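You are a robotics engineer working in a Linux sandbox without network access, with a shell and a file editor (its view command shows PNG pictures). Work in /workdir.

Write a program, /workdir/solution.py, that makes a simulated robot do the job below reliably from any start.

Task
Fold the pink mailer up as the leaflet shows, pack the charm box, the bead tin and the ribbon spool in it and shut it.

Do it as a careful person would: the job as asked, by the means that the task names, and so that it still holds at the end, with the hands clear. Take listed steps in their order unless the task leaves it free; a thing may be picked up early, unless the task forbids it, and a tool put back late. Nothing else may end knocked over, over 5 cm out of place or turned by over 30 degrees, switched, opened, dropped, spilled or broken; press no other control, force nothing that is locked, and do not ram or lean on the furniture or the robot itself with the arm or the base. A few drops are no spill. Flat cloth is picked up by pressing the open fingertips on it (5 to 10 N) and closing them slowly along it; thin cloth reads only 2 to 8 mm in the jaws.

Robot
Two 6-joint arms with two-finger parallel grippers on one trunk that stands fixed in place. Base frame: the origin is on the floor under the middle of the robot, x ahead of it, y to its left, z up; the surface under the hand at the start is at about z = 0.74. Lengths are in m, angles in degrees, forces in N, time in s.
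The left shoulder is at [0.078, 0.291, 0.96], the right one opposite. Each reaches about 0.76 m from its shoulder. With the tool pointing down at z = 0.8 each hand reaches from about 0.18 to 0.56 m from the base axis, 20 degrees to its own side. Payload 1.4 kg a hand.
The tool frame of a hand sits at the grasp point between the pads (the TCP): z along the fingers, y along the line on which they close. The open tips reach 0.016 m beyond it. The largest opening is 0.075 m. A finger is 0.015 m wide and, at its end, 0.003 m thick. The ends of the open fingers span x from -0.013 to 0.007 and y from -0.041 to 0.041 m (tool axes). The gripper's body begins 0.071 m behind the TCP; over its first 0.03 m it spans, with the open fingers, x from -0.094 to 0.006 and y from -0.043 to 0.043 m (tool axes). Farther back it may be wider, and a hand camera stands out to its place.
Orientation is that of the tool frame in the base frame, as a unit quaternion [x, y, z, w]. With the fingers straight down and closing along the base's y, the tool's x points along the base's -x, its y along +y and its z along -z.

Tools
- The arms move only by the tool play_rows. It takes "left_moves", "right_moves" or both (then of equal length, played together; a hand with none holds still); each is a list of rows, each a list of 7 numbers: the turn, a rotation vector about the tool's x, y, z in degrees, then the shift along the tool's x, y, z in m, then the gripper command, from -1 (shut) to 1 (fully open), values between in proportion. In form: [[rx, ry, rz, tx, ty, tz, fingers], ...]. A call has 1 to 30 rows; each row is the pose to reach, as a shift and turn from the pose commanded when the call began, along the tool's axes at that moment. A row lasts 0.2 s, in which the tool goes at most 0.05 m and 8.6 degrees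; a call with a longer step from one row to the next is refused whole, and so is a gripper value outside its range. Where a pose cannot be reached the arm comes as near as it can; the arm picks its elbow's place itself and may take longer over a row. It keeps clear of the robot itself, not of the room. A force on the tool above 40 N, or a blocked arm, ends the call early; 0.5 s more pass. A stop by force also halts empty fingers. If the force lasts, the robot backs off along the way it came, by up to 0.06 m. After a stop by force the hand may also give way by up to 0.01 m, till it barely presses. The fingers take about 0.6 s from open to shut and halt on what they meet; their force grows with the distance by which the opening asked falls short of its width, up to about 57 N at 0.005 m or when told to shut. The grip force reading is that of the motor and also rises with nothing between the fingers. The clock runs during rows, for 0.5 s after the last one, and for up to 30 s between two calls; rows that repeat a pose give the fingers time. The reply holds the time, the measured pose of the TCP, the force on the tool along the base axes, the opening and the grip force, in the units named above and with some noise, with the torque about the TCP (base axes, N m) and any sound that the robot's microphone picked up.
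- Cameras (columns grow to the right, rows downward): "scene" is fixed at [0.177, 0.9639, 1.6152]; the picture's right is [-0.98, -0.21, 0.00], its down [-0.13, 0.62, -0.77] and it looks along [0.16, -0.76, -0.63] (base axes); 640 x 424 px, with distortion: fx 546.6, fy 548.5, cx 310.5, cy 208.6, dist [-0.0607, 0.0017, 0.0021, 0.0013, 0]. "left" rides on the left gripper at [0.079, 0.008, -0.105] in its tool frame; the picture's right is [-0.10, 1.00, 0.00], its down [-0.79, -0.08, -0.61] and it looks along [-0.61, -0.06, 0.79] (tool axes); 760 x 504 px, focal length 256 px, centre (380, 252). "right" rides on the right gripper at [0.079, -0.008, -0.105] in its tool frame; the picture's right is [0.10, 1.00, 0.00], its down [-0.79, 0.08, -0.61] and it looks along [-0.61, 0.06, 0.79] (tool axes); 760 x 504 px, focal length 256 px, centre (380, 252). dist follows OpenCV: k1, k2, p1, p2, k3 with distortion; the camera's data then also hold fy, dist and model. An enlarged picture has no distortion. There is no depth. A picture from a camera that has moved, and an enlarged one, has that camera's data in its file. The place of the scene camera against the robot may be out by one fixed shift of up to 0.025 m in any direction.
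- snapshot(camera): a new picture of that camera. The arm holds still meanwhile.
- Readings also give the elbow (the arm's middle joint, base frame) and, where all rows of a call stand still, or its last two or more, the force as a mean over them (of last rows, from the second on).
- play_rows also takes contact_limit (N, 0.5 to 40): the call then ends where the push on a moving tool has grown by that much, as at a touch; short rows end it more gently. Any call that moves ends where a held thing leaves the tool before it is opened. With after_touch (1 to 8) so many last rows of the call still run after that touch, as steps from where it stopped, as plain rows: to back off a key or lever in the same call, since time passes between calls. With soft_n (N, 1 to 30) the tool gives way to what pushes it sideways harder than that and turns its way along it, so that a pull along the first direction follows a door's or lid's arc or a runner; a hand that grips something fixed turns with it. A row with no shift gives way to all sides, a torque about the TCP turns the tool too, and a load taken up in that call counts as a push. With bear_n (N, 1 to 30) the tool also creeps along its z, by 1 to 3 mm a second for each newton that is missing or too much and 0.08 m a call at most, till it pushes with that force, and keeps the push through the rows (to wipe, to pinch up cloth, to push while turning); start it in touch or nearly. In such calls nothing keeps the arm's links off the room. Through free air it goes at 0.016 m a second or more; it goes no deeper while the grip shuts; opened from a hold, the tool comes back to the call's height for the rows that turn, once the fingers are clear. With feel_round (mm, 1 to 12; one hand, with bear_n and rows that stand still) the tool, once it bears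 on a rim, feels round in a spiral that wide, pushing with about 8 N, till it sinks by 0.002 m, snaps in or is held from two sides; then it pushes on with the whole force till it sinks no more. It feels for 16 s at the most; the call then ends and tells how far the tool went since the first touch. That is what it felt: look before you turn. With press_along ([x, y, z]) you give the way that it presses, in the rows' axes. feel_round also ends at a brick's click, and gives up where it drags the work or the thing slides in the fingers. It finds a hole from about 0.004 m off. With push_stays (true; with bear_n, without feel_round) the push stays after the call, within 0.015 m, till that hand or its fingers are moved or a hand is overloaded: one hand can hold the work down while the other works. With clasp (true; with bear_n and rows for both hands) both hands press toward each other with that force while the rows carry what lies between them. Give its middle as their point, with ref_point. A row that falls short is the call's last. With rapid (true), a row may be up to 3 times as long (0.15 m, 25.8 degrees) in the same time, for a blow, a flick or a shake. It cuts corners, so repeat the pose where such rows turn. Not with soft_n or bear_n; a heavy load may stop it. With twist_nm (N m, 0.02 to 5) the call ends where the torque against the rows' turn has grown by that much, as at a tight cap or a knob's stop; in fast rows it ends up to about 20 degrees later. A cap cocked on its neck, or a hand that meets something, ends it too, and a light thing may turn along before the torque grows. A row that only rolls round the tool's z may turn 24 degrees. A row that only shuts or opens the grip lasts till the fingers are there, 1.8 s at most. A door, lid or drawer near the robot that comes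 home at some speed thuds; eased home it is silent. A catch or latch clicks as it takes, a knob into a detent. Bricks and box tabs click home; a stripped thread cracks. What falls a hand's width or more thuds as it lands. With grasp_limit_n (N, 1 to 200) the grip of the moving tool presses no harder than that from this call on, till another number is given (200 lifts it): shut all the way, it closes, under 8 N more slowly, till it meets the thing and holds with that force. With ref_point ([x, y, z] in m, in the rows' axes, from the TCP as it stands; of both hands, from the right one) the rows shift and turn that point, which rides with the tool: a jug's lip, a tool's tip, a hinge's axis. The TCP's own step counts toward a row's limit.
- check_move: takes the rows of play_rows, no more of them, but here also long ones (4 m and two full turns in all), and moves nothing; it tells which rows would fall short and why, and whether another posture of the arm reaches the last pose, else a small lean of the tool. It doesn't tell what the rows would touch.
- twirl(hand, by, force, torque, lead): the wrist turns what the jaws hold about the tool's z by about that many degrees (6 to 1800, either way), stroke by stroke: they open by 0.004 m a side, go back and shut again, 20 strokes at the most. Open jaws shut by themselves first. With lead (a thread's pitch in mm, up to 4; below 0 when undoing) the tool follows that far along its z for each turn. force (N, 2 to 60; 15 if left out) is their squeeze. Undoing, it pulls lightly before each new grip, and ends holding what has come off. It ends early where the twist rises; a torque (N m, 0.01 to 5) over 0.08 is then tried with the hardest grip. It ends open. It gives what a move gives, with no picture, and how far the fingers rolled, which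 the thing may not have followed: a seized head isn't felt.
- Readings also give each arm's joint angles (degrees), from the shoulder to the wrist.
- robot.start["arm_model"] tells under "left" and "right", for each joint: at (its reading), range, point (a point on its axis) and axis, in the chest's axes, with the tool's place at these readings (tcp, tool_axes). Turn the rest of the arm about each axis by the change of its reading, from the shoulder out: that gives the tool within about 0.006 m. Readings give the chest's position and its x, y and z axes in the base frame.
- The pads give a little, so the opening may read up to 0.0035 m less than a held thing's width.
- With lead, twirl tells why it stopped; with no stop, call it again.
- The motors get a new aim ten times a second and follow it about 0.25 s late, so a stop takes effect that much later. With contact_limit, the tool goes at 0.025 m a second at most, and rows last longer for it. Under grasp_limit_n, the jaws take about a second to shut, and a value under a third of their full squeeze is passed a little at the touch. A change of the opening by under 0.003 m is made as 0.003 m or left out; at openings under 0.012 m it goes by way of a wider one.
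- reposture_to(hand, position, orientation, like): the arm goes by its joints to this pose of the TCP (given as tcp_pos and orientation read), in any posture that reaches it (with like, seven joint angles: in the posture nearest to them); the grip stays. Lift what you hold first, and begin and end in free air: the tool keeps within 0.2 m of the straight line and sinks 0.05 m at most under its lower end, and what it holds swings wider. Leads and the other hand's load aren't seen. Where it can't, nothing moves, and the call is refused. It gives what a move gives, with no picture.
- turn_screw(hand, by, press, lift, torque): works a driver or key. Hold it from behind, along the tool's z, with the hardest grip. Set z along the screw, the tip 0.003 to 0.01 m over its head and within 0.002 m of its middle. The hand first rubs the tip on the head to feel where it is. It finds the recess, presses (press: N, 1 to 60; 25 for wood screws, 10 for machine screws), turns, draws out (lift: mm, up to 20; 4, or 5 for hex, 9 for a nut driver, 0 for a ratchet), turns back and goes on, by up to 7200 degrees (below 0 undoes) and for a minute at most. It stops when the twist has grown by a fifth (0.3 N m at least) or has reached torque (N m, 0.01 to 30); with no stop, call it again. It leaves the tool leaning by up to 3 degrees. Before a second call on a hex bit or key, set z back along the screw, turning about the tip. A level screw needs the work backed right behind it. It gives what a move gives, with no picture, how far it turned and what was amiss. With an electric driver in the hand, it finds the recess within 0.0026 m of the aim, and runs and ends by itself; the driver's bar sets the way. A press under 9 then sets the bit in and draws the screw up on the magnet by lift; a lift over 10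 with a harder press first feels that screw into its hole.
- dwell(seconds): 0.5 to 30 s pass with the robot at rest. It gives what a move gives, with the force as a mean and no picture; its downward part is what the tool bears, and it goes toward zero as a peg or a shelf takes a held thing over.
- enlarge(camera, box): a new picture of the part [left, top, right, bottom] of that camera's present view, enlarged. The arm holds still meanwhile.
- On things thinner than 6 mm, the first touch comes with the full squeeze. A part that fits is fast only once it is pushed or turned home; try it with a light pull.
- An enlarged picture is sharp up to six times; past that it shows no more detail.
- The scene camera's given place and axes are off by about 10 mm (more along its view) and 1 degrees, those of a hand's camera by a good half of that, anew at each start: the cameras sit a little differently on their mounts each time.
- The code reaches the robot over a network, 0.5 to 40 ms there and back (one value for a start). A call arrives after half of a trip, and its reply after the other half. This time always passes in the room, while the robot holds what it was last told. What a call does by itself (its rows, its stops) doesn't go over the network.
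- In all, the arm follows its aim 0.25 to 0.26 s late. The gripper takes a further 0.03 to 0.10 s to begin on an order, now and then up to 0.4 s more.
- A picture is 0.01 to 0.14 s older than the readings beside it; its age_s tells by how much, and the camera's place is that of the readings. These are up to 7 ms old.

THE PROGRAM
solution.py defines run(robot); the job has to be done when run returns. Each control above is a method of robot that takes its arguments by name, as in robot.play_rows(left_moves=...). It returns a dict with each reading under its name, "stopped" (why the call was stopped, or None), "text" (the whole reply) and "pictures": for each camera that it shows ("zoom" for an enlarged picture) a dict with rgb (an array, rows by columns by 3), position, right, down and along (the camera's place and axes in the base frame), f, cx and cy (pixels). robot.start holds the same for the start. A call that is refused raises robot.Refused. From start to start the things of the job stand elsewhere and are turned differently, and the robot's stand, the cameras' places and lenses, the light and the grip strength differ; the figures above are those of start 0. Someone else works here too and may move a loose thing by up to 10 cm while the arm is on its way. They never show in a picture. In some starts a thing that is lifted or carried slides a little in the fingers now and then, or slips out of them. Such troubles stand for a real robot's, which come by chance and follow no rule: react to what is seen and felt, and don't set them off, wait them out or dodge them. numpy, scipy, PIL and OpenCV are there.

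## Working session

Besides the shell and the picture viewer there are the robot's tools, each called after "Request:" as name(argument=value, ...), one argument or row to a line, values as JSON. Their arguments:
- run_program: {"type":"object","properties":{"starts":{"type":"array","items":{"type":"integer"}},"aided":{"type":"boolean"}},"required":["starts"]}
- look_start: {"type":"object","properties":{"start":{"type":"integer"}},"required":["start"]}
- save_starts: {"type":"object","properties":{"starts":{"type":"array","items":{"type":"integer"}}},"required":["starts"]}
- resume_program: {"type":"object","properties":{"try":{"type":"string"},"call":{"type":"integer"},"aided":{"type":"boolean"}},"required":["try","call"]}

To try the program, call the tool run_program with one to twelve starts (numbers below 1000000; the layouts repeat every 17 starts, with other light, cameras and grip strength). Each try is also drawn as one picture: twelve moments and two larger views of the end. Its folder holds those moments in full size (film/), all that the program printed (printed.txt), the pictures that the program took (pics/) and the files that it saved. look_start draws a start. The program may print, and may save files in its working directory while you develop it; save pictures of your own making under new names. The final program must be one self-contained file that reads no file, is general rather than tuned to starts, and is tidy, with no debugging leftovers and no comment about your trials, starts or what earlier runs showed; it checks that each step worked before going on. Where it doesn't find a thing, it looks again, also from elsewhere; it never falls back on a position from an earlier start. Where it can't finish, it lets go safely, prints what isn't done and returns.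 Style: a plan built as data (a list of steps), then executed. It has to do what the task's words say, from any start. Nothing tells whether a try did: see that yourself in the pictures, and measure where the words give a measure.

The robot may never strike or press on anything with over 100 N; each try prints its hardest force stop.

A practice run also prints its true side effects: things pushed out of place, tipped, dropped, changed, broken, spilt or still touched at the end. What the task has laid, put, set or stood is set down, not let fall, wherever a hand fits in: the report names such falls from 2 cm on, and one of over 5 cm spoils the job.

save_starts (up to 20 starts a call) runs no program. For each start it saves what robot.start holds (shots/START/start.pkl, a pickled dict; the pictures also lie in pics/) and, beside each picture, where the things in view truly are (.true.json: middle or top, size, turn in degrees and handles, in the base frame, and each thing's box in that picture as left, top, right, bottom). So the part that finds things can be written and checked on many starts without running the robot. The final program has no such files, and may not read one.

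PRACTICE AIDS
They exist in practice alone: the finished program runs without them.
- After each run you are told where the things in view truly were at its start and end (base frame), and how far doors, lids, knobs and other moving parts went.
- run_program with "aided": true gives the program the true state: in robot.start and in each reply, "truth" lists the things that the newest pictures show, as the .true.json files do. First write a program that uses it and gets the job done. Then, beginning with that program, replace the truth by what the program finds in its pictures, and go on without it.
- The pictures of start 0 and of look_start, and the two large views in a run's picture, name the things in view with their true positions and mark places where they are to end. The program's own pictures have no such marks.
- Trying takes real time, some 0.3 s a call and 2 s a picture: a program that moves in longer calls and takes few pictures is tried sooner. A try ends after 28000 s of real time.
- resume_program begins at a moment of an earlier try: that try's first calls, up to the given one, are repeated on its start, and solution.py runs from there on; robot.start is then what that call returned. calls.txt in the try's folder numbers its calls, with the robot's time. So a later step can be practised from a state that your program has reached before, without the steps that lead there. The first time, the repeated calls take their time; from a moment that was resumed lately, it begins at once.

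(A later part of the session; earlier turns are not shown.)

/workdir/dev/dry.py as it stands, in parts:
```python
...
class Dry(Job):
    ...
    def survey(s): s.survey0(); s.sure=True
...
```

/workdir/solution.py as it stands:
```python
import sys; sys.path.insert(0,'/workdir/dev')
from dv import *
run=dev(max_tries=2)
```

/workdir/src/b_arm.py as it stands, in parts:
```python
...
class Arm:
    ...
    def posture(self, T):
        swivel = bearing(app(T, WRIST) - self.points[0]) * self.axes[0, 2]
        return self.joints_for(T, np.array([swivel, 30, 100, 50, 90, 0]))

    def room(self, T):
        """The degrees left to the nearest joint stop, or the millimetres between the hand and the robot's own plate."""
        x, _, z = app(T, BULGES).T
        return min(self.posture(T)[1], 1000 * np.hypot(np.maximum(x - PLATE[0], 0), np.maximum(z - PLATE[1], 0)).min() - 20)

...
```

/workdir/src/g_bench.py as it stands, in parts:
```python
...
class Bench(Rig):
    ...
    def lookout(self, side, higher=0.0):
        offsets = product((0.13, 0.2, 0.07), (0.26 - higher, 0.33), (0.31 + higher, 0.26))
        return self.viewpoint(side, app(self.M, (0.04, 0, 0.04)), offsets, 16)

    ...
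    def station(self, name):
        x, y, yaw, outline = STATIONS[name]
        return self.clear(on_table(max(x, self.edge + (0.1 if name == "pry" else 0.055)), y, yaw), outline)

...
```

```bash
cd /workdir; cat src/h_fold.py
```

```text
# ---------------------------------------------------------------- folding the blank into a box

# The tool's z and x with a front ear at 55, 105 and 170 degrees.
FRONT_EAR_HANDS = {
    "left": [(0.2, -0.7, -0.67, 0, 0.7, -0.7), (0.1, -0.74, -0.67, 0.1, 0.66, -0.7), (-0.14, -0.72, -0.68, 0.25, 0.66, -0.7)],
    "right": [(0.1, 0.56, -0.82, 0, 0.8, 0.6), (0, 0.56, -0.83, -0.2, 0.8, 0.58), (-0.15, 0.56, -0.82, -0.2, 0.8, 0.58)]}
# Rolling a side wall over: angles of its top and inner wall, the finger's place on the inner wall, tilt, push in and down.
ROLLING = [(12, 8, 0.015, 35, 5, 2), (36, 12, 0.014, 35, 5, 5.5), (62, 15, 0.013, 32, 4.5, 8.5), (85, 20, 0.013, 28, 3, 11),
           (72, 10, 0.018, 25, 2, 2)]
# Then down round the double wall: height of the tips, opening, tilt, push in and down.
SINKING = [(0.066, 0.046, 8, 2, 2), (0.044, 0.046, 0, 2, 5), (0.03, 0.038, 0, 1, 5), (0.016, 0.038, 0, 0, 3), (0.016, 0.034, 0, 0, 0)]
DOUBLE_WALL = 0.009


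class Folding(Bench):

    def slide(self):
        """Press two fingertips on the flat blank and slide it. They slip a third of the way, so they go farther."""
        goal = self.station("pry")
        share = 1 / max(1, *np.divide(apart(self.M, goal), (0.09, 30)))
        goal = self.clear(between(self.M, goal, share), OUTLINE)
        way = [between(self.M, goal, t) for t in np.linspace(0, 1.45, 9)]

        def on(side, spot):
            poses = []
            for M in way:
                point = app(M, (spot[0], SIGN[side] * spot[1], CARD))
                out = (point - self.arms[side].points[0]) * (1, 1, 0)
                R = frame(unit(out) * np.interp(np.linalg.norm(out), (0.42, 0.66), (0, 0.9)) - Z, -out)
                poses.append(pose(R, point - R @ TIP))
            return poses

        def fit(side, poses):
            slipped = app(inv(self.M), app(poses[4], TIP))[:2].tolist()
            return (cv2.pointPolygonTest(np.float32(OUTLINE), slipped, False) > 0 or poses[0][2, 2] < -0.95) and all(
                T[0, 3] > max(0.25, self.edge + 0.01) and self.arms[side].room(T) > 6 for T in poses[::4])

        spots = [(0, 0.205), (0.03, 0.17), (0.04, 0.12), (0.1, 0.11), (0.19, 0.11), (0.25, 0.05), (-0.09, 0.11), (-0.03, 0.06)]
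        choices = [[poses for poses in (on(side, spot) for spot in spots) if fit(side, poses)] for side in SIDES]
        self.demand(all(choices), "the blank is out of reach")
        paths = dict(zip(SIDES, max(product(*choices), key=lambda pair: pair[0][4][1, 3] - pair[1][4][1, 3])))
        self.move({side: self.arms[side].swing([shifted(path[0], 0.08 * Z)]) for side, path in paths.items()}, opening=0)
        self.glance("right")
        self.busy = dict.fromkeys(SIDES, True)
        self.move({side: shifted(path[0], 0.01 * Z) for side, path in paths.items()})
        self.move({side: path[0] for side, path in paths.items()}, dict.fromkeys(SIDES, -5 * Z), step=0.007, linger=1)
        self.move(paths, {side: 2 * unit(path[-1][:3, 3] - path[0][:3, 3]) - 5 * Z for side, path in paths.items()},
                  step=0.015, linger=2)
        self.move({side: [path[-1], shifted(path[-1], 0.08 * Z)] for side, path in paths.items()})
        self.M, self.busy = goal, dict.fromkeys(SIDES, False)

    def pin_back_wall(self, z, x):
        T = self.hand((0.105, -0.015, CARD), z, x)
        self.approach("right", shifted(T, 0.07 * Z), 0)
        self.go("right", shifted(T, 0.008 * Z))
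        self.go("right", T, -3 * Z, step=0.01)
        self.press("right", T, 22)

    def unpin(self):
        T = self.arms["right"].aim
        self.leave("right", [T, shifted(T, 0.08 * Z)])

    def pry(self):
        """With the back wall pinned, push on the blank's front edge and lift it by friction, which starts the crease."""
        opening, force = 0.05, 4.5 + 1.5 * self.attempt

        def at(angle, radius, tilt=6, rise=0.0):
            point = (0.059 - radius * cos(angle), 0.055, radius * sin(angle) + rise)
            return self.hand(point, (sin(tilt), -0.35, -cos(tilt)), Y, (0, -opening / 2, TIP[2]))

        self.pin_back_wall((-0.08, 0.28, -0.96), (-0.3, -0.95, 0))
        self.approach("left", at(0, 0.195, 15, 0.1), opening)
        self.work("left", at(0, 0.187, rise=0.006), linger=1)
        self.work("left", [at(0, 0.186)] * 2, [0 * Z, -2 * Z], step=0.01)
        self.work("left", at(0, 0.18), (3, 0, -2), step=0.01)
        self.work("left", at(0, 0.18), (force, 0, -4))
        angles = np.linspace(10, 58, 6)
        self.work("left", [at(a, 0.178, 6 + 0.3 * a) for a in angles],
                  [rot(Y, a) @ (force, 0, min(a / 8, 2)) for a in angles], step=0.025)
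        self.work("left", [at(29, 0.179, 12), at(29, 0.2, 12)], [rot(Y, 29) @ (0.4 * force, 0, 0), 0 * Z], step=0.015)
        self.leave("left", at(29, 0.2, 12, 0.05))
        self.unpin()

    def tip_up(self):
        """Get a finger under the lifted front and push the floor up past upright, so that it stays tipped."""
        def finger(point, share=0.0):
            return self.hand(point, blend(share, (0, 1), [(0.6, -0.35, -0.72), (0.86, -0.4, -0.31)]), (-0.28, 1, 0))

        angles = np.linspace(16, 102, 10)
        walls = [self.panel("front wall", {"tipped": a}) for a in angles]
        path = [finger(app(P, (0.043, -0.06, np.interp(a, (16, 46), (-0.024, -0.005)))), (a - 16) / 30) for a, P in zip(angles, walls)]
        self.pin_back_wall((-0.25, 0.28, -0.93), (-0.1, -1, 0))
        self.approach("left", finger((-0.135, 0.12, 0.1)), 0)
        self.work("left", [finger((-0.14, 0.125, 0.025)), finger((-0.105, 0.11, 0.016)), finger((-0.098, 0.06, 0.016))], step=0.015)
        self.work("left", path, [np.interp(a, (16, 46), (0.5, 1.5)) * P[:3, 2] for a, P in zip(angles, walls)], step=0.02)
        self.call("dwell", seconds=2)
        self.work("left", path[:2:-1])
        self.leave("left", [self.off(path[3], (-0.03, 0.04, 0)), self.off(path[3], (-0.05, 0.12, 0.12))])
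        self.unpin()

    def fold_front(self):
        """Take the front wall, set the floor down where the hand can turn well, and bend the wall far over."""
        G, tipped, now = grip(0.033, -0.055, -28, -1), self.angle("tipped"), self.angle("front wall")
        self.pinch("right", "front wall", G)
        way = self.route("fold")
        shares = np.linspace(0, 1, len(way) + 1)[1:]
        self.go("right", [self.place("front wall", {"tipped": tipped * (1 - t), "front wall": now + (68 - now) * t}, M) @ G
                          for t, M in zip(shares, way)], np.outer(shares, -3 * Z), step=0.02)
        self.M, self.angles["tipped"] = way[-1], 0

        def at(*angles):
            return [self.place("front wall", {"front wall": a}) @ G for a in angles]

        self.go("right", at(80, 100, 120, 140, 148), np.outer((4, 4, 7, 7, 9), -Z))
        self.call("dwell", seconds=10)
        self.go("right", at(125, 105, 86), -2 * Z)
        self.let_go("right")

    def hold_front(self, side, G, angle):
        self.pinch(side, "front wall", G)
        self.angles["front wall"] = angle
        self.press(side, self.place("front wall") @ G, 10)

    def fold_back(self):
        """Take the lid and bend the back wall far over by it."""
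        G = grip(0.08, -0.065, 33, 1)

        def at(*pairs):
            return [self.place("lid", {"back wall": wall, "lid": lid}) @ G for wall, lid in pairs]

        self.hold_front("left", grip(0.032, -0.06, -15, -1), 72)
        self.see()
        self.pinch("right", "lid", G, 0.07)
        angles = [a for a in (55, 70, 85, 100, 115, 130, 146) if a > self.angle("back wall")]
        self.work("right", at(*((a, min(self.angle("lid"), 100 - a)) for a in angles)),
                  [blend(a, (55, 85, 115, 146), [(-3, 0, -1), (-3, 0, -3), (-3, 0, -8), (-1, 0, -14)]) for a in angles], step=0.02)
        self.call("dwell", seconds=10)
        self.work("right", at((120, -30), (100, -22), (86, -18)))
        self.let_go("right", 0.08)
        self.let_go("left")

    def turn_round(self):
        """Slide the mailer by its front wall to where each hand can work on one side."""
        G = grip(0.032, 0, 0, -1)
        self.pinch("right", "front wall", G)
        self.carry("right ears")
        self.let_go("right", 0.08)

    def hold_front_from(self, side, angle):
        self.hold_front(side, grip(0.032, -SIGN[side] * 0.06, SIGN[side] * 27, SIGN[side]), angle)

    def ear_is_in(self, name):
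        return 80 < self.angle(name) < 118

    def fold_ears(self, side):
        self.hold_front_from(OTHER[side], 83)
        self.carry(side + " ears")
        for end in ("back", "front"):
            if not self.ear_is_in(f"{side} {end} ear"):
                self.see()
                self.fold_ear(side, end)
        self.let_go(OTHER[side])

    def fold_ear(self, side, end):
        """Sweep an ear round with a fingertip until it almost lies on its wall; it springs back to about square."""
        name, s = f"{side} {end} ear", SIGN[side]

        def at(angle):
            if end == "front":
                axes, height = blend(angle, (55, 105, 170), FRONT_EAR_HANDS[side]), np.interp(angle, (30, 90), (0.022, 0.032))
            else:
                turn = np.interp(angle, (20, 70, 160), (0, 10, 50))
                axes, height = (sin(turn), -s * cos(turn), -0.9, -cos(turn), -s * sin(turn), 0), 0.02
            P = self.panel(name, {name: angle})
            point = app(P, (np.interp(angle, (30, 90), (0.044, 0.041)), 0, -0.007))
            return self.hand(point + P[:3, 1] * (height - point[2]) / P[2, 1], axes[:3], axes[3:])

        angles = (-10, 20, 40, 60, 80, 100, 120, 140, 155, 165 if end == "front" else 170)
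        self.approach(side, self.off(at(-33), (0.05 if end == "front" else -0.06, s * 0.07, 0.06)), 0)
        self.work(side, [self.off(at(-33), (0, s * 0.04, 0.005)), at(-33)])
        self.work(side, [at(a) for a in angles], [(1.3 if a < 150 else 2) * self.panel(name, {name: a})[:3, 2] for a in angles],
                  step=0.015)
        self.call("dwell", seconds=5)
        self.leave(side, [at(a) for a in (150, 120, 95, 75)] + [self.off(at(75), (0, s * 0.04, 0.07))])
        self.angles[name] = 98

    def straighten(self):
        """Stand the front wall upright, and push the back wall up from behind a wing of the lid."""
        def at(angle):
            return self.hand(app(self.panel("left lid wing", {"back wall": angle}), (0.036, 0.015, -0.01)), (0.2, -0.88, -0.42), -X)

        self.hold_front_from("right", 92)
        self.see()
        angles = np.linspace(self.angle("back wall"), 100, 4)
        behind = at(angles[0] - 8)
        self.approach("left", self.off(behind, (-0.08, 0.08, 0.02)), 0)
        self.work("left", [self.off(behind, 0.045 * Y), behind])
        self.work("left", [at(a) for a in angles], [0.7 * self.panel("lid", {"back wall": a})[:3, 2] for a in angles], step=0.015)
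        self.call("dwell", seconds=1)
        self.leave("left", [at(80), self.off(at(80), 0.05 * Y), self.off(at(80), (-0.03, 0.08, 0.04))])
        self.carry("right side")
        self.let_go("right")

    def side_hand(self, side, tilt, lean=22):
        """The tool's z for work on a side wall, tilted in across it and leant along it."""
        return np.array([sin(lean), -SIGN[side] * sin(tilt) * cos(lean), -cos(tilt) * cos(lean)])

    def astride(self, side, height, opening, tilt=0):
        """The pose with the jaws across a side wall and the outer finger on its outer face."""
        return self.hand((0, SIGN[side] * (0.0948 - opening / 2), height), self.side_hand(side, tilt), -X)

    def hold_side(self, T, force):
        self.approach("right", back(T, 0.07), 0.035)
        self.go("right", T, step=0.02, linger=1)
        self.demand(0.007 < self.fingers("right", 0.006, grasp_limit_n=200) < 0.012, "the right hand has missed the side wall")
        self.press("right", T, force)

    def bring_box(self, station):
        self.hold_side(self.hand((-0.03, -0.0903, 0.04), self.side_hand("right", 0, 10), -X), 2)
        self.carry(station)
        self.let_go("right")

    def side_is_up(self, side):
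        return self.angle(side + " outer wall") > 80

    def fold_side(self, side):
        """Raise a side wall, roll it over the ears and click its tabs into the floor. The other hand holds the box."""
        if side == "right":
            G = grip(-0.012, 0, 20, -1)
            self.pinch("left", "left lid wing", G, 0.085)
            self.press("left", self.arms["left"].aim, 8)
            self.angles.update({"back wall": 91, "lid": -18})
            self.press("left", self.place("left lid wing") @ G, 8)
        else:
            self.hold_side(self.astride("right", 0.03, DOUBLE_WALL), 6)
        self.see()
        clicks = self.clicks
        if self.side_is_up(side) and self.angle(side + " wall top") + self.angle(side + " inner wall") > 130:
            self.carry(side + " side")
            self.approach(side, self.astride(side, 0.1, 0.046), 0.046)
        else:
            self.raise_side(side, *((0.028, 4) if side == "right" else (0.003, 9)))
            if side == "left":
                self.carry("left side")
            self.roll_side(side)
        self.latch_side(side, clicks + 2)
        self.let_go(OTHER[side], 0.1)

    def raise_side(self, side, lift, roll):
        """The other hand lifts this side of the box off the table, so that a finger gets under the wall."""
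        out, (other, force) = SIGN[side] * Y, self.holder
        held = self.arms[other].aim

        def finger(beyond, height, tilt):
            return self.hand(out * (0.0933 + beyond) + height * Z, self.side_hand(side, tilt, 25), -X)

        self.approach(side, [finger(0.16, 0.1, 45), finger(0.155, 0.03, 50)], 0)
        self.go(other, [held, shifted(self.M @ about(-0.093 * out, X, roll * SIGN[side]) @ inv(self.M) @ held, lift * Z)], step=0.015)
        self.go(side, [finger(0.145, 0.016, 55), finger(0.13, 0.008, 55), finger(0.116, 0.007, 55)], step=0.02)
        self.go(other, held, step=0.015)
        self.press(other, held, force)
        angles = np.array([15, 30, 45, 60, 75, 88])
        radii, tilts = np.interp(angles, (10, 60), (0.116, 0.1)), np.interp(angles, (40, 90), (50, 35))
        self.work(side, [finger(r * cos(a - 5), r * sin(a - 5), tilt) for a, r, tilt in zip(angles, radii, tilts)],
                  [1.2 * (Z * cos(a) - out * sin(a)) for a in angles], step=0.02)

    def roll_side(self, side):
        """The outer finger pushes the inner wall over the top; then both go down round the double wall."""
        out, opening = SIGN[side] * Y, 0.034

        def at(top, inner, place, tilt, outer=90):
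            P = self.panel(side + " inner wall", {side + " outer wall": outer, side + " wall top": top, side + " inner wall": inner})
            return self.hand(app(P, (place, 0, -CARD / 2)), self.side_hand(side, tilt), -X, (0.007, -SIGN[side] * opening / 2, TIP[2]))

        self.work(side, at(3, 3, 0.017, 35, 78), -1.5 * out, opening, linger=1, step=0.015)
        for *where, inward, down in ROLLING:
            self.work(side, at(*where), -inward * out - down * Z, step=0.015)

    def latch_side(self, side, clicks):
        """Go down round the double wall, close on it, and stroke the inner wall down until that many clicks are heard."""
        for height, opening, tilt, inward, down in SINKING:
            self.work(side, self.astride(side, height, opening, tilt), -inward * SIGN[side] * Y - down * Z, opening, step=0.015)
        for opening in (0.028, 0.023, 0.018):
            self.work(side, self.astride(side, 0.016 + 0.2 * (0.028 - opening), opening), opening=opening, linger=2)
        for squeeze in (0, 0.0005, 0.001, 0.002):
            self.work(side, self.astride(side, 0.021, 0.013), opening=0.013, linger=2)
            self.work(side, self.astride(side, 0.021, DOUBLE_WALL), opening=DOUBLE_WALL - squeeze, linger=4)
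            for force in (5, 9, 14):
                if self.clicks < clicks:
                    self.work(side, self.astride(side, 0.016, DOUBLE_WALL), -force * Z, step=0.01, linger=2)
            self.go(side, self.arms[side].pose)
            if self.clicks >= clicks:
                self.latched.add(side)
                self.angles.update(side_wall(side))
                break
            self.fingers(side, 0.014)
        self.fingers(side, 0.04)
        self.leave(side, self.off(self.arms[side].aim, (0.012, 0, 0.08)))
```

```bash
cd /workdir; cat src/i_pack.py src/j_shut.py
```

```text
# ---------------------------------------------------------------- packing

LEANS = range(-12, 48, 3)
# The items go in a row across the box, clear of the lid's wings: where each lands, and whereto it then slides.
ROW = {"charm box": (0.05, 0.05), "bead tin": (-0.006, 0.002), "ribbon spool": (-0.055, -0.049)}


class Packing(Bench):

    def __init__(self, robot):
        super().__init__(robot)
        self.places = {}    # the poses of the items that were last seen outside the box
        self.stowed = {}    # the places of the others, in the box's axes
        self.end = None     # the side at which the row begins: 1 left, -1 right
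        self.load = None    # the item in the left hand, and the hand's poses since it took it

    def inside(self, place):
        return (np.abs(app(inv(self.M), place[:3, 3])[:2]) < (0.055, 0.083)).all()

    def is_packed(self, name):
        if name not in self.stowed or self.end is None:
            return False
        ahead, aside, _ = self.stowed[name]
        return abs(ahead) < 0.02 and abs(aside) + ITEMS[name].length / 2 < 0.0795 and self.end * aside > ROW[name][1] - 0.007

    def spot(self, picture, name, around, reach):
        """The item's pose on the tray, in the box or on the table, or None."""
        place = find_item(picture, name, on_table(*around[:2, 3], heading(around)) @ pose(None, TRAY_FLOOR * Z), reach)
        if place is not None:
            on_tray = (np.abs(app(inv(self.tray), place[:3, 3])[:2]) < TRAY_HALF + 0.01).all()
            sight = app(place, ITEM_HEIGHT * Z) - picture.pose[:3, 3]
            place = shifted(place, sight / sight[2] * ((CARD if self.inside(place) else TRAY_FLOOR * on_tray) - TRAY_FLOOR))
            self.forget(name)
            if self.inside(place):
                self.stowed[name] = app(inv(self.M), place[:3, 3])
            else:
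                self.places[name] = place
        return place

    def forget(self, name):
        self.places.pop(name, None)
        self.stowed.pop(name, None)

    def over_tray(self):
        """A pose of the left hand from which its camera sees the tray and the table between it and the box."""
        middle = (2 * self.tray[:3, 3] + self.M[:3, 3]) / 3
        return self.viewpoint("left", middle, product((0.12, 0.2, 0.05), (0.08, 0.16), (0.36, 0.3)))

    def over_box(self):
        return max((self.in_box(-0.008, 0.11) @ item_grip(lean) for lean in (0, 4, 8)), key=self.arms["left"].room)

    def look_for(self, name):
        """The item's pose, from above the tray or else from other sides."""
        middle = between(self.tray, self.M, 0.4)
        for side, T in (("left", self.over_tray()), ("left", self.over_box()), *((side, self.lookout(side)) for side in SIDES)):
            self.travel(side, [shifted(T, max(0, TABLE + 0.2 - T[2, 3]) * Z), T], opening=0.075, linger=1)
            picture = self.look(side)
            found = {other: self.spot(picture, other, middle, 0.3) for other in ITEMS if not self.is_packed(other)}
            if found[name] is not None:
                return found[name]
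        raise Trouble(f"the {name} is not to be seen")

    def facing(self, name, place):
        """The item's pose with its x along the row, or away from the left shoulder and clear of the lid, as its shape allows."""
        away = bearing(place[:3, 3] - self.arms["left"].points[0])
        away = np.interp(app(inv(self.M), place[:3, 3])[0], (0.1, 0.18), (heading(self.M) + 10, away))
        turn = ((heading(self.M) - 90 if self.near_box(place) else away) - heading(place) + 180) % 360 - 180
        return place @ pose(rot(Z, turn if ITEMS[name].round else 180 * round(turn / 180)))

    def near_box(self, place):
        return (np.abs(app(inv(self.M), place[:3, 3])[:2]) < (0.08, 0.165)).all()

    def in_box(self, aside, height=0.0):
        return self.M @ pose(rot(Z, -90), (-0.001, aside, CARD + height))

    def ease(self, lean, places):
        """How well the left arm reaches these places with the hand at this lean."""
        rooms = [self.arms["left"].room(shifted(P, height * Z) @ item_grip(lean)) for P in places for height in (0, 0.06)]
        return min(*rooms, 25) - 0.1 * abs(lean - 19)

    def best_way(self, name, place):
        """The hand's lean, and the end at which the row begins or else a stop on the tray from which the item can go on."""
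        now = [app(inv(self.M), place[:3, 3])[1]] * int(self.inside(place))
        ways = [(self.ease(lean, [place, *(self.in_box(end * aside) for aside in ROW[name])]), lean, end)
                for end in ([self.end] if any(map(self.is_packed, ITEMS)) else [1, -1])
                for lean in LEANS if all(hand_fits(lean, aside) for aside in [end * ROW[name][0], *now])]
        ease, lean, end = max(ways, default=(0, 0, 0))
        if ease > 3:
            return lean, end, None
        stops = [self.facing(name, self.tray @ pose(None, (x, 0, TRAY_FLOOR))) for x in (0, -0.045, 0.045, -0.09, 0.09)]
        stop = max(stops, key=lambda P: min([0.06] + [apart(P, other)[0] for n, other in self.places.items() if n != name]))
        ease, lean = max((self.ease(lean, [place, stop]), lean) for lean in LEANS if all(hand_fits(lean, aside) for aside in now))
        self.demand(ease > 0, f"the {name} is out of reach")
        return lean, self.end, stop

    def pack(self, name):
        """Hover over the item until it is seen to lie still, take it, and put it in the box or nearer to it."""
        place = self.facing(name, self.look_for(name))
        for _ in range(4):
            lean, self.end, stop = self.best_way(name, place)
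            G, inside = item_grip(lean), self.inside(place)
            self.travel("left", shifted(place @ G, (0.085 if self.near_box(place) else 0.05) * Z),
                        opening=ITEMS[name].width + 0.008 if inside else 0.075, linger=1)
            before, place = place, self.spot(self.look("left"), name, place, 0.12)
            self.demand(place is not None, f"the {name} is no longer there")
            place = self.facing(name, place)
            if apart(before, place)[0] < 0.008:
                break
        self.take(name, place @ G)
        if stop is not None:
            self.bear([shifted(T @ G, (0.075 if inside else 0.035) * Z) for T in (place, stop)])
            self.set_down(stop @ G, 0.05)
            return
        if not inside:
            gate = self.off(self.in_box(max(0.2, app(inv(self.M), place[:3, 3])[1] - 0.02), 0.075) @ G, -0.02 * X)
            level = shifted(place @ G, 0.075 * Z)
            self.bear([level, pose(between(level, gate, 0.5)[:3, :3], gate[:3, 3]), gate])
            self.demand(in_place(self.look("left"), self.M, self.angles), "the box has been moved")
        self.put_in(name, G, 0.03 if inside else 0.078)

    def take(self, name, T):
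        self.busy["left"] = True
        self.go("left", [shifted(T, 0.025 * Z), T], step=0.02, linger=1)
        self.fingers("left", 0, grasp_limit_n=15)
        self.call("dwell", seconds=0.7)
        self.demand(abs(self.width("left") - ITEMS[name].width + 0.001) < 0.005, f"the hand has missed the {name}")
        self.load = name, [T]
        self.forget(name)
        self.go("left", shifted(T, 0.03 * Z), carrying=True)

    def holds(self):
        return self.load is not None and self.width("left") > ITEMS[self.load[0]].width - 0.008

    def bear(self, poses):
        self.travel("left", poses, carrying=True, linger=1)
        self.load[1].extend(poses)
        self.demand(self.holds(), f"the {self.load[0]} has slipped out")

    def put_in(self, name, G, height):
        """Over the wall, see how the item sits in the fingers; land it beside the others, slide it up to them and look."""
        landing, slot = self.end * np.array(ROW[name])
        self.bear([self.in_box(landing, height) @ G])
        expected = self.arms["left"].pose @ inv(G)
        held = find_item(self.look("left"), name, expected, 0.015)
        if held is not None:
            G = shifted(G, -app(inv(expected), held[:3, 3]) * X)
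        self.go("left", [self.in_box(landing, h) @ G for h in (height, 0.025)], step=0.02, carrying=True)
        self.go("left", [self.in_box(aside, 0.004) @ G for aside in (landing, slot)], step=0.01, carrying=True)
        self.set_down(self.in_box(slot) @ G, 0.085)
        self.travel("left", self.over_box(), linger=1)
        picture = self.look("left")
        self.estimate([picture], {})
        for other in [name, *filter(self.is_packed, ITEMS)]:
            self.spot(picture, other, self.in_box(0), 0.07)

    def set_down(self, T, height):
        """Set the load down with the hand at this pose, and lift the hand off it to that height."""
        self.go("left", [shifted(T, 0.004 * Z), T], [0 * Z, -0.4 * Z], step=0.01, linger=1, carrying=True)
        self.go("left", self.arms["left"].pose)
        self.fingers("left", ITEMS[self.load[0]].width + 0.006)
        self.load = None
        self.leave("left", [shifted(T, 0.025 * Z), shifted(T, height * Z)], step=0.025)

    def put_back(self):
        way = self.load[1]
        self.go("left", [*way[:0:-1], shifted(way[0], 0.04 * Z)])
        self.set_down(way[0], 0.085)

    def stand_off(self):
        if self.holds():
            self.manages(f"put the {self.load[0]} back", self.put_back)
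        self.load = None
        super().stand_off()


def item_grip(lean):
    R = downward((0, 0, 0), 0, lean)[:3, :3]
    return pose(R, 0.007 * Z - R @ TIP)


def hand_fits(lean, aside):
    """Whether the fingers, which widen toward their backs, and the camera keep clear of both side walls."""
    return (-0.021 - aside) / 0.0016 <= lean <= np.interp(aside, (-0.045, -0.02, 0, 0.05), (24, 40, 42, 15))


# ---------------------------------------------------------------- shutting the box

WING_GRIPS = {side: grip(0.038, -s * 0.019, s * 65, -s) for side, s in SIGN.items()}
PROPPED = 42   # the angle at which the lid's wing lands on the finger under it
# Lowering the lid with its flap between the jaws: its angle and their opening.
LOWERING = [(47, 0.046), (54, 0.046), (60, 0.046), (66, 0.046), (71, 0.046), (76, 0.05), (81, 0.056), (86, 0.062), (91, 0.062)]


class Shutting(Bench):

    def wings_are_in(self):
        return self.angle("lid") > 45 or (self.angle("lid") > 15 and min(map(self.angle, WINGS)) > 70)

    def fold_wings(self):
        """Take a wing in each hand, fold both and tilt the lid until they are caught between the side walls."""
        def at(lid, wing, M=None):
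            changes = {"lid": lid, **dict.fromkeys(WINGS, wing)}
            return {side: self.place(side + " lid wing", changes, M) @ WING_GRIPS[side] for side in SIDES}

        def both(stages, force):
            self.move({side: [stage[side] for stage in stages] for side in SIDES}, dict.fromkeys(SIDES, -force * Z), step=0.02, linger=1)

        self.pinch("left", "left lid wing", WING_GRIPS["left"], 0.04, 0.03)
        self.angles["lid"] = 0
        self.go("left", self.place("left lid wing") @ WING_GRIPS["left"], -3 * Z)
        self.see()
        self.pinch("right", "right lid wing", WING_GRIPS["right"], 0.04, 0.03)
        goal = self.station("shut")
        both([at(5 * t, 93 * t, between(self.M, goal, t)) for t in (0.3, 0.6, 1)], 0)
        self.M = goal
        both([at(15, 93), at(25, 92), at(35, 91), at(45, 90), at(52, 90)], 2.5)
        self.call("dwell", seconds=8)
        self.move({side: arm.aim for side, arm in self.arms.items()})
        self.move({side: arm.aim for side, arm in self.arms.items()}, opening=0.02, linger=2)
        way_out = [(10, 0, 0, 0), (25, 0.01, 0.07, 0.015), (40, 0.02, 0.11, 0.06)]
        self.move({side: [self.off(back(arm.aim, 0.03) @ pose(rot(Y, pitch)), (x, SIGN[side] * y, z)) for pitch, x, y, z in way_out]
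                   for side, arm in self.arms.items()})
        self.busy = dict.fromkeys(SIDES, False)

    def prop_lid(self):
        """Lay the left hand's fingers on the side wall under the lid, where they stop it halfway and hold the box."""
        def at(*point):
            z = (sin(38) * cos(22), -cos(38) * cos(22), -sin(22))
            return self.hand(point, z, (-cos(38), -sin(38), 0), (-0.007, 0, TIP[2]))

        self.approach("left", at(-0.05, 0.15, 0.1), 0)
        self.go("left", [at(-0.04, 0.13, 0.085), at(-0.028, 0.1, 0.078), at(-0.026, 0.068, 0.073)], step=0.02)
        self.go("left", at(-0.02, 0.068, 0.068), -3 * Z, step=0.01)
        self.press("left", at(-0.02, 0.068, 0.066), 12)

    def tuck(self):
        """Bend the tuck flap down over the propped lid, keep it bent between the jaws, and lower it into the box."""
        def on_flap(lid, flap, pitch, opening=0.066, place=0.038):
            P = self.panel("tuck flap", {"lid": lid, "tuck flap": flap})
            return self.hand(app(P, (place, 0, -CARD / 2)), (cos(pitch), 0, -sin(pitch)), -Y, (0, opening / 2, TIP[2])), P[:3, 2]

        def on_both(lid, opening):
            """One fingertip on the lid, the other on the flap, but never below the front wall's top."""
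            changes = {"lid": lid, "tuck flap": 116}
            near = app(self.panel("tuck flap", changes), (0.041, 0, -CARD / 2))
            P = self.panel("lid", changes)
            far = app(P, (0.071, 0, -CARD / 2))
            across = unit(np.maximum(near, (-1, -1, 0.068)) - far)
            return self.hand(far + across * opening / 2, np.cross(across, Y), -Y), P[:3, 2]

        self.prop_lid()
        self.see()
        lid, bent = self.angle("lid"), self.angle("tuck flap")
        first = on_flap(lid, bent, 62)[0]
        self.approach("right", [self.off(first, (-0.05, -0.15, 0.04)), self.off(first, 0.04 * Z)], 0.066)
        self.work("right", on_flap(lid - 3, bent, 68, place=0.036)[0], step=0.02)
        self.insist("right", [on_flap(lid + 3, bent, 70), on_flap(PROPPED, bent + 2, 73)], 0.5, 3)
        flaps = [flap for flap in (10, 20, 35, 50, 65, 80, 92, 100) if flap > bent]
        self.insist("right", [on_flap(PROPPED, flap, min(75 + flap / 5, 82)) for flap in flaps], 4, 9)
        for opening, force in ((0.058, 4), (0.052, 2)):
            self.work("right", on_flap(PROPPED - 1, 104, 84, opening, 0.04)[0], (force, 0, -3), opening, step=0.015)
        self.work("right", on_both(PROPPED - 1, 0.046)[0], -3 * Z, 0.046, step=0.015, linger=2)
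        prop = self.arms["left"].pose
        self.leave("left", [prop, self.off(prop, (-0.012, 0.03, 0.012)), self.off(prop, (-0.03, 0.09, 0.04))], step=0.015)
        for lid, opening in LOWERING:
            self.arms["right"].opening = opening
            self.insist("right", [on_both(lid, opening)], 3, 6 if lid < 85 else 12)
        T = on_both(*LOWERING[-1])[0]
        self.work("right", T, -11 * Z, linger=3)
        self.leave("right", [T, self.hand((-0.045, 0, 0.12), (0.35, 0, -1), -Y)])

    def flap_is_in(self):
        return self.angle("lid") > 72 and self.angle("lid") + self.angle("tuck flap") > 155

    def press_lid(self):
        def at(lid):
            return self.hand(app(self.panel("lid", {"lid": lid}), (0.095, 0, -CARD / 2)), (0.35, 0, -1), -X)

        now = self.angle("lid")
        self.approach("right", shifted(at(now), 0.035 * Z), 0)
        self.insist("right", [(at(lid), -Z) for lid in (now, 74, 82, 88, 91, 92) if lid >= now], 2, 12)
        self.work("right", at(92), -12 * Z, linger=2)
        self.leave("right", [at(90), shifted(at(90), 0.06 * Z)])
```

```bash
cd /workdir; cat dev/dry.py; cat src/c_box.py; cat lg.sh dev/ed.py
```

```text
import sys; sys.path.insert(0,'/workdir/dev')
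from dv import *
import plan,json
class Fake:
    class Refused(Exception): pass
class Dry(Job):
    n=0; rows=0
    def __init__(s,k):
        r=Fake(); r.start=pickle.load(open(f'/workdir/shots/{k}/start.pkl','rb')); Job.__init__(s,r); s.k=k; s.T={}
        for f in glob.glob(f'/workdir/shots/{k}/pics/*.true.json'):
            d=json.load(open(f)); s.T.update({t['name']:t for t in (d if isinstance(d,list) else d['things'])})
        s.items={n:pose(rot(Z,s.T[n]['yaw']+90),np.array(s.T[n]['centre'])-.0085*Z) for n in ITEMS}; s.msgs=[]; s.outcome={}
    def survey(s): s.survey0(); s.sure=True
    def survey0(s):
        m=s.T['pink mailer']; s.move({side: s.arms[side].swing([PARKED[side]]) for side in SIDES})
        s.M=on_table(*m['centre'][:2],m['yaw']+90); s.tray=true_tray(s.T); s.edge=app(s.M,np.c_[OUTLINE,0*OUTLINE[:,0]])[:,0].min()
        if VERB: print({k:fm(s.station(k)) for k in STATIONS},fm(s.tray))
    def demand(s,c,o):
        if 'reach' in o: Job.demand(s,c,o)
    def look(s,*a): pass
    def glance(s,*a): pass
    def estimate(s,p,o): s.angles.update(o); s.sure=True
    def spot(s,p,name,around,reach):
        P=s.items[name]; s.forget(name)
        if s.inside(P): s.stowed[name]=app(inv(s.M),P[:3,3])
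        else: s.places[name]=P
        return P
    def holds(s): return s.load is not None
    def latch_side(s,side,c): s.clicks=c; Job.latch_side(s,side,c)
    def set_down(s,T,h): n=s.load[0]; Job.set_down(s,T,h); s.items[n]=pose(rot(Z,bearing(np.cross(T[:3,1],Z))),app(T,TIP)-.007*Z)
    def note_command(s,arm,part,stopped): Job.note_command(s,arm,part,stopped); arm.q=arm.wanted
    def perform(s,step):
        s.tries[step.what]+=1; s.attempt=s.tries[step.what]
        try: step.action(s); s.see(step.outcome)
        except Trouble as t: s.msgs.append(f'TROUBLE {step.what} {t} {[x.lineno for x in traceback.extract_tb(t.__traceback__)][1:3]}'); raise
    def see(s,outcome=None):
        s.angles.update(outcome or {}); Job.see(s,outcome)
    def call(s,name,**kw):
        s.n+=1
        if name=='play_rows':
            L={k:np.array([a.command@nudge(np.r_[r[:3],np.array(r[3:6])*1000]) for r in kw[k+'_moves']]) for k,a in s.arms.items()}; s.rows+=len(L['left']); worst={}
            def note(n,d,f,lim,i):
                if d.min()<worst.get(n,(lim,))[0]: worst[n]=(d.min(),f[d.argmin()],i)
            for k in SIDES:
                if np.abs(L[k]-s.arms[k].command).max()<1e-6: continue
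                M=s.M if s.M is not None else on_table(5,5,0)
                g,far,room,q=plan.gaps(k,inv(M)@L[k],s.arms[k].opening,M,s.angles)
                for i in range(len(room)):
                    note('plate'+k[0],g['plate'][i],far,.008,i); note('room'+k[0],room[i:i+1]/1000,[0],.002,i)
                    if not s.busy[k] or caller().startswith(('pack','take','set_down','bear','put_in')):
                        for n in (PANELS if not s.busy[k] else ['lid','tuck flap','left lid wing','right lid wing','left outer wall','right inner wall','left inner wall','back wall','front wall']): note(k[0]+'-'+SH.get(n,n),g[n][i],far,.008,i)
            for i in range(len(L['left'])):
                if np.linalg.norm(L['left'][i,:3,3]-L['right'][i,:3,3])<.38:
                    g,far,_,_=plan.gaps('left',L['left'][i:i+1],s.arms['left'].opening,np.eye(4),{},('right',L['right'][i],s.arms['right'].opening),skip=PANELS); note('hands',g['other'][0],far,-.002,i)
            if worst: s.msgs.append(f'{caller()}{"" if caller()!="see" else "("+str(list(s.tries)[-1][:18])+")"} '+' '.join(f'{n}:{d*1000:.0f}@{f*1000:.0f}r{i}/{len(L["left"])}' for n,(d,f,i) in worst.items()))
        return {'text':'','stopped':None}
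PLAN[0]=PLAN[0]._replace(action=Dry.survey)
import dv; dv.in_place=lambda *a:True; dv.find_item=lambda *a:None
def one(k):
    import io,contextlib
    s=Dry(k)
    try:
        with contextlib.redirect_stdout(sys.stdout if VERB else io.StringIO()): 
            k0=0
            if os.environ.get('FROM'):
                s.survey(); s.M=s.station('left side'); s.latched=set(SIDES); s.tries['x']=1
                while os.environ['FROM'] not in PLAN[k0].what: s.angles.update(PLAN[k0].outcome); k0+=1
                s.see()
            work_through(s,PLAN[k0:])
    except Trouble: pass
    return k,s.msgs,s.n,s.rows,{a[:12]:b for a,b in s.tries.items() if b>1}
VERB=len(sys.argv)==2
if __name__=='__main__':
    from multiprocessing import Pool
    ks=[int(a) for a in sys.argv[1:]] or range(17)
    if VERB:
        k,m,n,r,t=one(ks[0]); print('\n'.join(m)); print(n,r,t)
    else:
        import re,collections; agg=collections.OrderedDict()
        for k,m,n,r,t in Pool(2).map(one,ks):
            for l in m:
                if l.startswith('TROUBLE'): print(k,l); continue
                w=l.split(') ') if l.startswith('see(') else l.split(' ',1)
                for it in w[1].split(): a,b=it.split(':'); agg.setdefault((w[0],a),{}); d=agg[w[0],a]; d[k]=min(d.get(k,99),int(b.split('@')[0]))
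        for (a,b),d in agg.items(): print(a,b,(f'all {min(d.values())}..{max(d.values())}' if len(d)>9 else ' '.join(f'{k}:{v}' for k,v in d.items())))
# ---------------------------------------------------------------- the mailer
# Its axes: origin on the table under the middle of its floor, x from the front wall to the lid, y to the left.

CARD = 0.003


def mirrored(half):
    return half + [(x, -y) for x, y in half[::-1]]


def make_panels():
    """For each panel: its parent, its crease, and its corners in the flat blank, counter-clockwise."""
    table = [("floor", None, (0, 0), (1, 0), mirrored([(59, 93.3), (-59, 93.3)])),
             ("front wall", "floor", (-59, 0), (-1, 0), mirrored([(-59, 90), (-120.8, 90)])),
             ("back wall", "floor", (59, 0), (1, 0), mirrored([(121.5, 90), (59, 90)])),
             ("lid", "back wall", (122.2, 0), (1, 0), mirrored([(234, 82.3), (122.2, 82.3)])),
             ("tuck flap", "lid", (234, 0), (1, 0), mirrored([(291, 56.8), (286, 69), (272.2, 76.7), (234, 76.7)]))]
    ear = [(61.4, 90), (118.7, 90), (116.8, 118.5), (103, 143.4), (65.4, 143.4)]
    for side, s in SIGN.items():
        for name, parent, crease, corners in (
                ("front ear", "front wall", (-90, 90), [(-x, y) for x, y in ear[::-1]]),
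                ("back ear", "back wall", (90, 90), ear),
                ("outer wall", "floor", (0, 93.3), [(-59.8, 93.3), (59.8, 93.3), (59.8, 156.3), (-59.8, 156.3)]),
                ("wall top", side + " outer wall", (0, 156.3), [(-56, 156.3), (56, 156.3), (56, 163.3), (-56, 163.3)]),
                ("inner wall", side + " wall top", (0, 163.3), [(-55.6, 163.3), (55.6, 163.3), (52.8, 222.3), (-52.8, 222.3)]),
                ("lid wing", "lid", (175, 82.3), [(122.5, 82.3), (227.6, 82.3), (209.4, 134.7), (171.4, 134.7), (153.2, 123.5),
                                                  (137.6, 110.4), (127.2, 96.8)])):
            table.append((f"{side} {name}", parent, (crease[0], s * crease[1]), (0, s), [(x, s * y) for x, y in corners[::s]]))
    return {name: Panel(parent, crease, out, corners) for name, parent, crease, out, corners in table}


class Panel:
    """Its own axes: origin in the middle of its crease, x away from the crease, z out of its inner face."""

    def __init__(self, parent, crease, out, corners):
        self.parent = parent
        self.flat = pose(frame(Z, (*out, 0)), (*np.divide(crease, 1000), CARD / 2))
        self.corners = app(inv(self.flat), np.c_[np.divide(corners, 1000), np.full(len(corners), CARD / 2)])


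PANELS = make_panels()
WINGS = [side + " lid wing" for side in SIDES]


def ears(side, angle):
    return {f"{side} {end} ear": angle for end in ("front", "back")}


def side_wall(side):
    """The angles of a side wall that is locked over its ears."""
    return {**ears(side, 90), side + " outer wall": 90, side + " wall top": 81, side + " inner wall": 99}


def fold(angles):
    """The pose of each panel in the mailer's axes, with the creases at these angles (0 where none is given).
    The angle "tipped" is that by which the whole has tipped over the crease of its back wall."""
    poses, moved = {}, {None: about(PANELS["back wall"].flat[:3, 3], Y, angles.get("tipped", 0.0))}
    for name, panel in PANELS.items():
        poses[name] = moved[panel.parent] @ panel.flat @ pose(rot(Y, -angles.get(name, 0.0)))
        moved[name] = poses[name] @ inv(panel.flat)
    return poses


#!/bin/bash
d=$(ls -d /workdir/runs/* | tail -1); echo $d; cat $d/log.txt | cut -c1-${W:-230}; tail -12 $d/printed.txt | cut -c1-200
if [ -n "$1" ]; then python3 /workdir/mont.py $1 $2 $(ls $d/pics/*_${3:-zoom}.png | grep -v /000_ | tail -${4:-12}); fi
def sub(p,*pairs):
    p='/workdir/'+p; s=open(p).read()
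    for a,b in zip(pairs[::2],pairs[1::2]):
        assert a in s,(p,a); s=s.replace(a,b)
    open(p,'w').write(s)
```

```bash
cd /workdir; export OMP_NUM_THREADS=1; sed -i 's/run=dev(max_tries=2)/run=dev()/' solution.py; cat > /tmp/lk.py <<'EOF'
import sys; sys.argv[0]='dry.py'; sys.path.insert(0,'/workdir/dev')
from dry import *
for k in (4,9,15,16,0):
    s=Dry(k); s.survey()
    for nm,M in [('start',s.M)]+[(n,s.station(n)) for n in STATIONS]:
        s.M=M; o=f'{k} {nm:10s}'
        for side in SIDES:
            for h in (0,.05):
                T=s.lookout(side,h); a=s.arms[side]; q,r=a.posture(T); o+=f' {side[0]} {a.room(T):.0f} {np.round(q).astype(int) if r<10 else ""} x{T[0,3]:.2f}'
        print(o)
print(s.arms['right'].limits)
EOF
python3 /tmp/lk.py
```

```text
4 start      l 13  x0.42 l 24  x0.43 r -11 [-39 18 81 99 60 -106] x0.32 r -0 [-31 11 90 88 60 -89] x0.33
4 pry        l 20  x0.34 l 13  x0.36 r -9 [-41 3 99 97 60 -108] x0.26 r 1 [-30 -4 107 87 60 -88] x0.27
4 fold       l 17  x0.27 l 30  x0.34 r -3 [-22 0 104 91 61 -98] x0.28 r 6 [-9 -4 108 82 63 -77] x0.29
4 right ears l 22  x0.33 l 22  x0.36 r -8 [-39 1 102 96 60 -107] x0.25 r 2 [-28 -6 109 86 59 -86] x0.26
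4 left ears  l 26  x0.32 l 27  x0.35 r -8 [-31 7 96 96 64 -108] x0.28 r 2 [-19 2 102 86 64 -89] x0.29
4 right side l 26  x0.32 l 27  x0.35 r -8 [-30 8 95 96 64 -107] x0.29 r 2 [-19 3 102 86 64 -88] x0.30
4 left side  l 16  x0.29 l 27  x0.35 r -1 [-17 1 102 89 60 -93] x0.29 r 10  x0.26
4 pack       l 20  x0.26 l 31  x0.32 r 0 [-14 -7 110 88 60 -89] x0.26 r 10  x0.22
4 wings      l 17  x0.26 l 22  x0.32 r 14  x0.26 r 22  x0.27
4 shut       l 20  x0.45 l 13  x0.40 r 10  x0.35 r 20  x0.36
9 start      l 37  x0.24 l 16  x0.25 r -6 [-19 -5 109 94 66 -107] x0.25 r 3 [-9 -18 120 85 63 -77] x0.22
9 pry        l 14  x0.29 l 27  x0.36 r -4 [-22 5 98 92 61 -98] x0.30 r 7 [-18 -12 113 81 58 -74] x0.26
9 fold       l 19  x0.27 l 29  x0.34 r 2 [-11 -5 107 86 59 -86] x0.28 r 14  x0.24
9 right ears l 14  x0.30 l 26  x0.36 r -2 [-28 -7 109 90 57 -94] x0.25 r 9 [-15 -13 114 79 58 -70] x0.26
9 left ears  l 16  x0.28 l 29  x0.34 r -2 [-20 1 102 90 61 -96] x0.29 r 8 [-15 -16 116 80 58 -70] x0.25
9 right side l 16  x0.28 l 29  x0.35 r -2 [-19 1 102 90 61 -95] x0.29 r 9 [-13 -16 116 79 58 -69] x0.25
9 left side  l 16  x0.29 l 27  x0.35 r -1 [-17 1 102 89 60 -93] x0.29 r 10  x0.26
9 pack       l 17  x0.25 l 21  x0.31 r 16  x0.25 r 24  x0.26
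9 wings      l 18  x0.25 l 23  x0.31 r 14  x0.25 r 22  x0.26
9 shut       l 15  x0.45 l 18  x0.40 r 16  x0.35 r 13  x0.40
15 start      l 15  x0.27 l 31  x0.33 r -6 [-27 2 101 94 63 -104] x0.27 r 4 [-14 -2 106 84 63 -83] x0.28
15 pry        l 12  x0.29 l 27  x0.36 r -5 [-24 5 98 93 62 -100] x0.30 r 6 [-20 -11 113 82 58 -77] x0.26
15 fold       l 19  x0.27 l 29  x0.34 r 2 [-11 -5 107 86 59 -86] x0.28 r 14  x0.24
15 right ears l 24  x0.33 l 25  x0.36 r -7 [-27 8 94 95 63 -104] x0.30 r 4 [-24 -8 110 84 59 -82] x0.26
15 left ears  l 27  x0.32 l 28  x0.34 r -7 [-29 6 97 95 63 -106] x0.28 r 2 [-17 1 103 86 64 -86] x0.29
15 right side l 13  x0.28 l 28  x0.35 r -6 [-27 5 98 94 63 -103] x0.29 r 4 [-24 -12 113 84 59 -81] x0.25
15 left side  l 16  x0.29 l 27  x0.35 r -1 [-17 1 102 89 60 -93] x0.29 r 10  x0.26
15 pack       l 21  x0.25 l 31  x0.31 r 3 [-8 -11 113 85 59 -82] x0.25 r 13  x0.26
15 wings      l 19  x0.25 l 27  x0.31 r 9 [3 -13 114 79 58 -70] x0.25 r 18  x0.26
15 shut       l 15  x0.45 l 17  x0.40 r 16  x0.35 r 13  x0.40
16 start      l 38  x0.24 l 16  x0.24 r -8 [-23 -4 108 96 67 -111] x0.24 r 1 [-14 -18 119 87 63 -83] x0.22
16 pry        l 14  x0.29 l 27  x0.36 r -4 [-22 5 99 92 61 -99] x0.30 r 7 [-18 -12 114 81 58 -74] x0.26
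16 fold       l 19  x0.27 l 29  x0.34 r 2 [-11 -5 107 86 59 -86] x0.28 r 14  x0.24
16 right ears l 14  x0.30 l 26  x0.36 r -2 [-28 -7 109 90 57 -94] x0.25 r 9 [-15 -13 114 79 58 -71] x0.26
16 left ears  l 16  x0.28 l 29  x0.35 r -2 [-20 1 102 90 61 -96] x0.29 r 8 [-15 -16 116 80 58 -70] x0.25
16 right side l 16  x0.28 l 29  x0.35 r -2 [-19 1 102 90 61 -95] x0.29 r 9 [-13 -16 116 79 58 -69] x0.25
16 left side  l 16  x0.29 l 28  x0.35 r -1 [-17 1 102 89 60 -93] x0.29 r 10  x0.26
16 pack       l 16  x0.25 l 20  x0.31 r 17  x0.25 r 25  x0.26
16 wings      l 18  x0.25 l 23  x0.31 r 14  x0.25 r 22  x0.26
16 shut       l 15  x0.45 l 18  x0.40 r 16  x0.35 r 13  x0.40
0 start      l 33  x0.25 l 16  x0.26 r -3 [-17 -16 117 91 60 -92] x0.22 r 8 [0 -18 119 80 62 -67] x0.23
0 pry        l 14  x0.29 l 27  x0.36 r -4 [-22 4 99 92 61 -99] x0.30 r 7 [-18 -12 114 81 58 -75] x0.26
0 fold       l 19  x0.27 l 29  x0.34 r 2 [-12 -5 108 86 59 -87] x0.28 r 13  x0.24
0 right ears l 14  x0.30 l 26  x0.36 r -3 [-20 4 99 91 61 -96] x0.30 r 9 [-15 -13 114 79 58 -71] x0.26
0 left ears  l 16  x0.28 l 29  x0.35 r -2 [-20 1 103 90 61 -96] x0.28 r 8 [-15 -16 117 80 58 -71] x0.25
0 right side l 16  x0.28 l 29  x0.35 r -2 [-19 1 103 90 61 -95] x0.29 r 9 [-13 -16 117 79 58 -69] x0.25
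0 left side  l 16  x0.29 l 27  x0.35 r -1 [-17 1 102 89 60 -93] x0.29 r 10  x0.26
0 pack       l 16  x0.25 l 19  x0.31 r 18  x0.25 r 25  x0.26
0 wings      l 18  x0.25 l 23  x0.31 r 13  x0.25 r 22  x0.26
0 shut       l 15  x0.45 l 17  x0.40 r 16  x0.35 r 13  x0.40
[[-148 173]
 [-88 118]
 [2 175]
 [-88 88]
 [2 178]
 [-118 118]]
```

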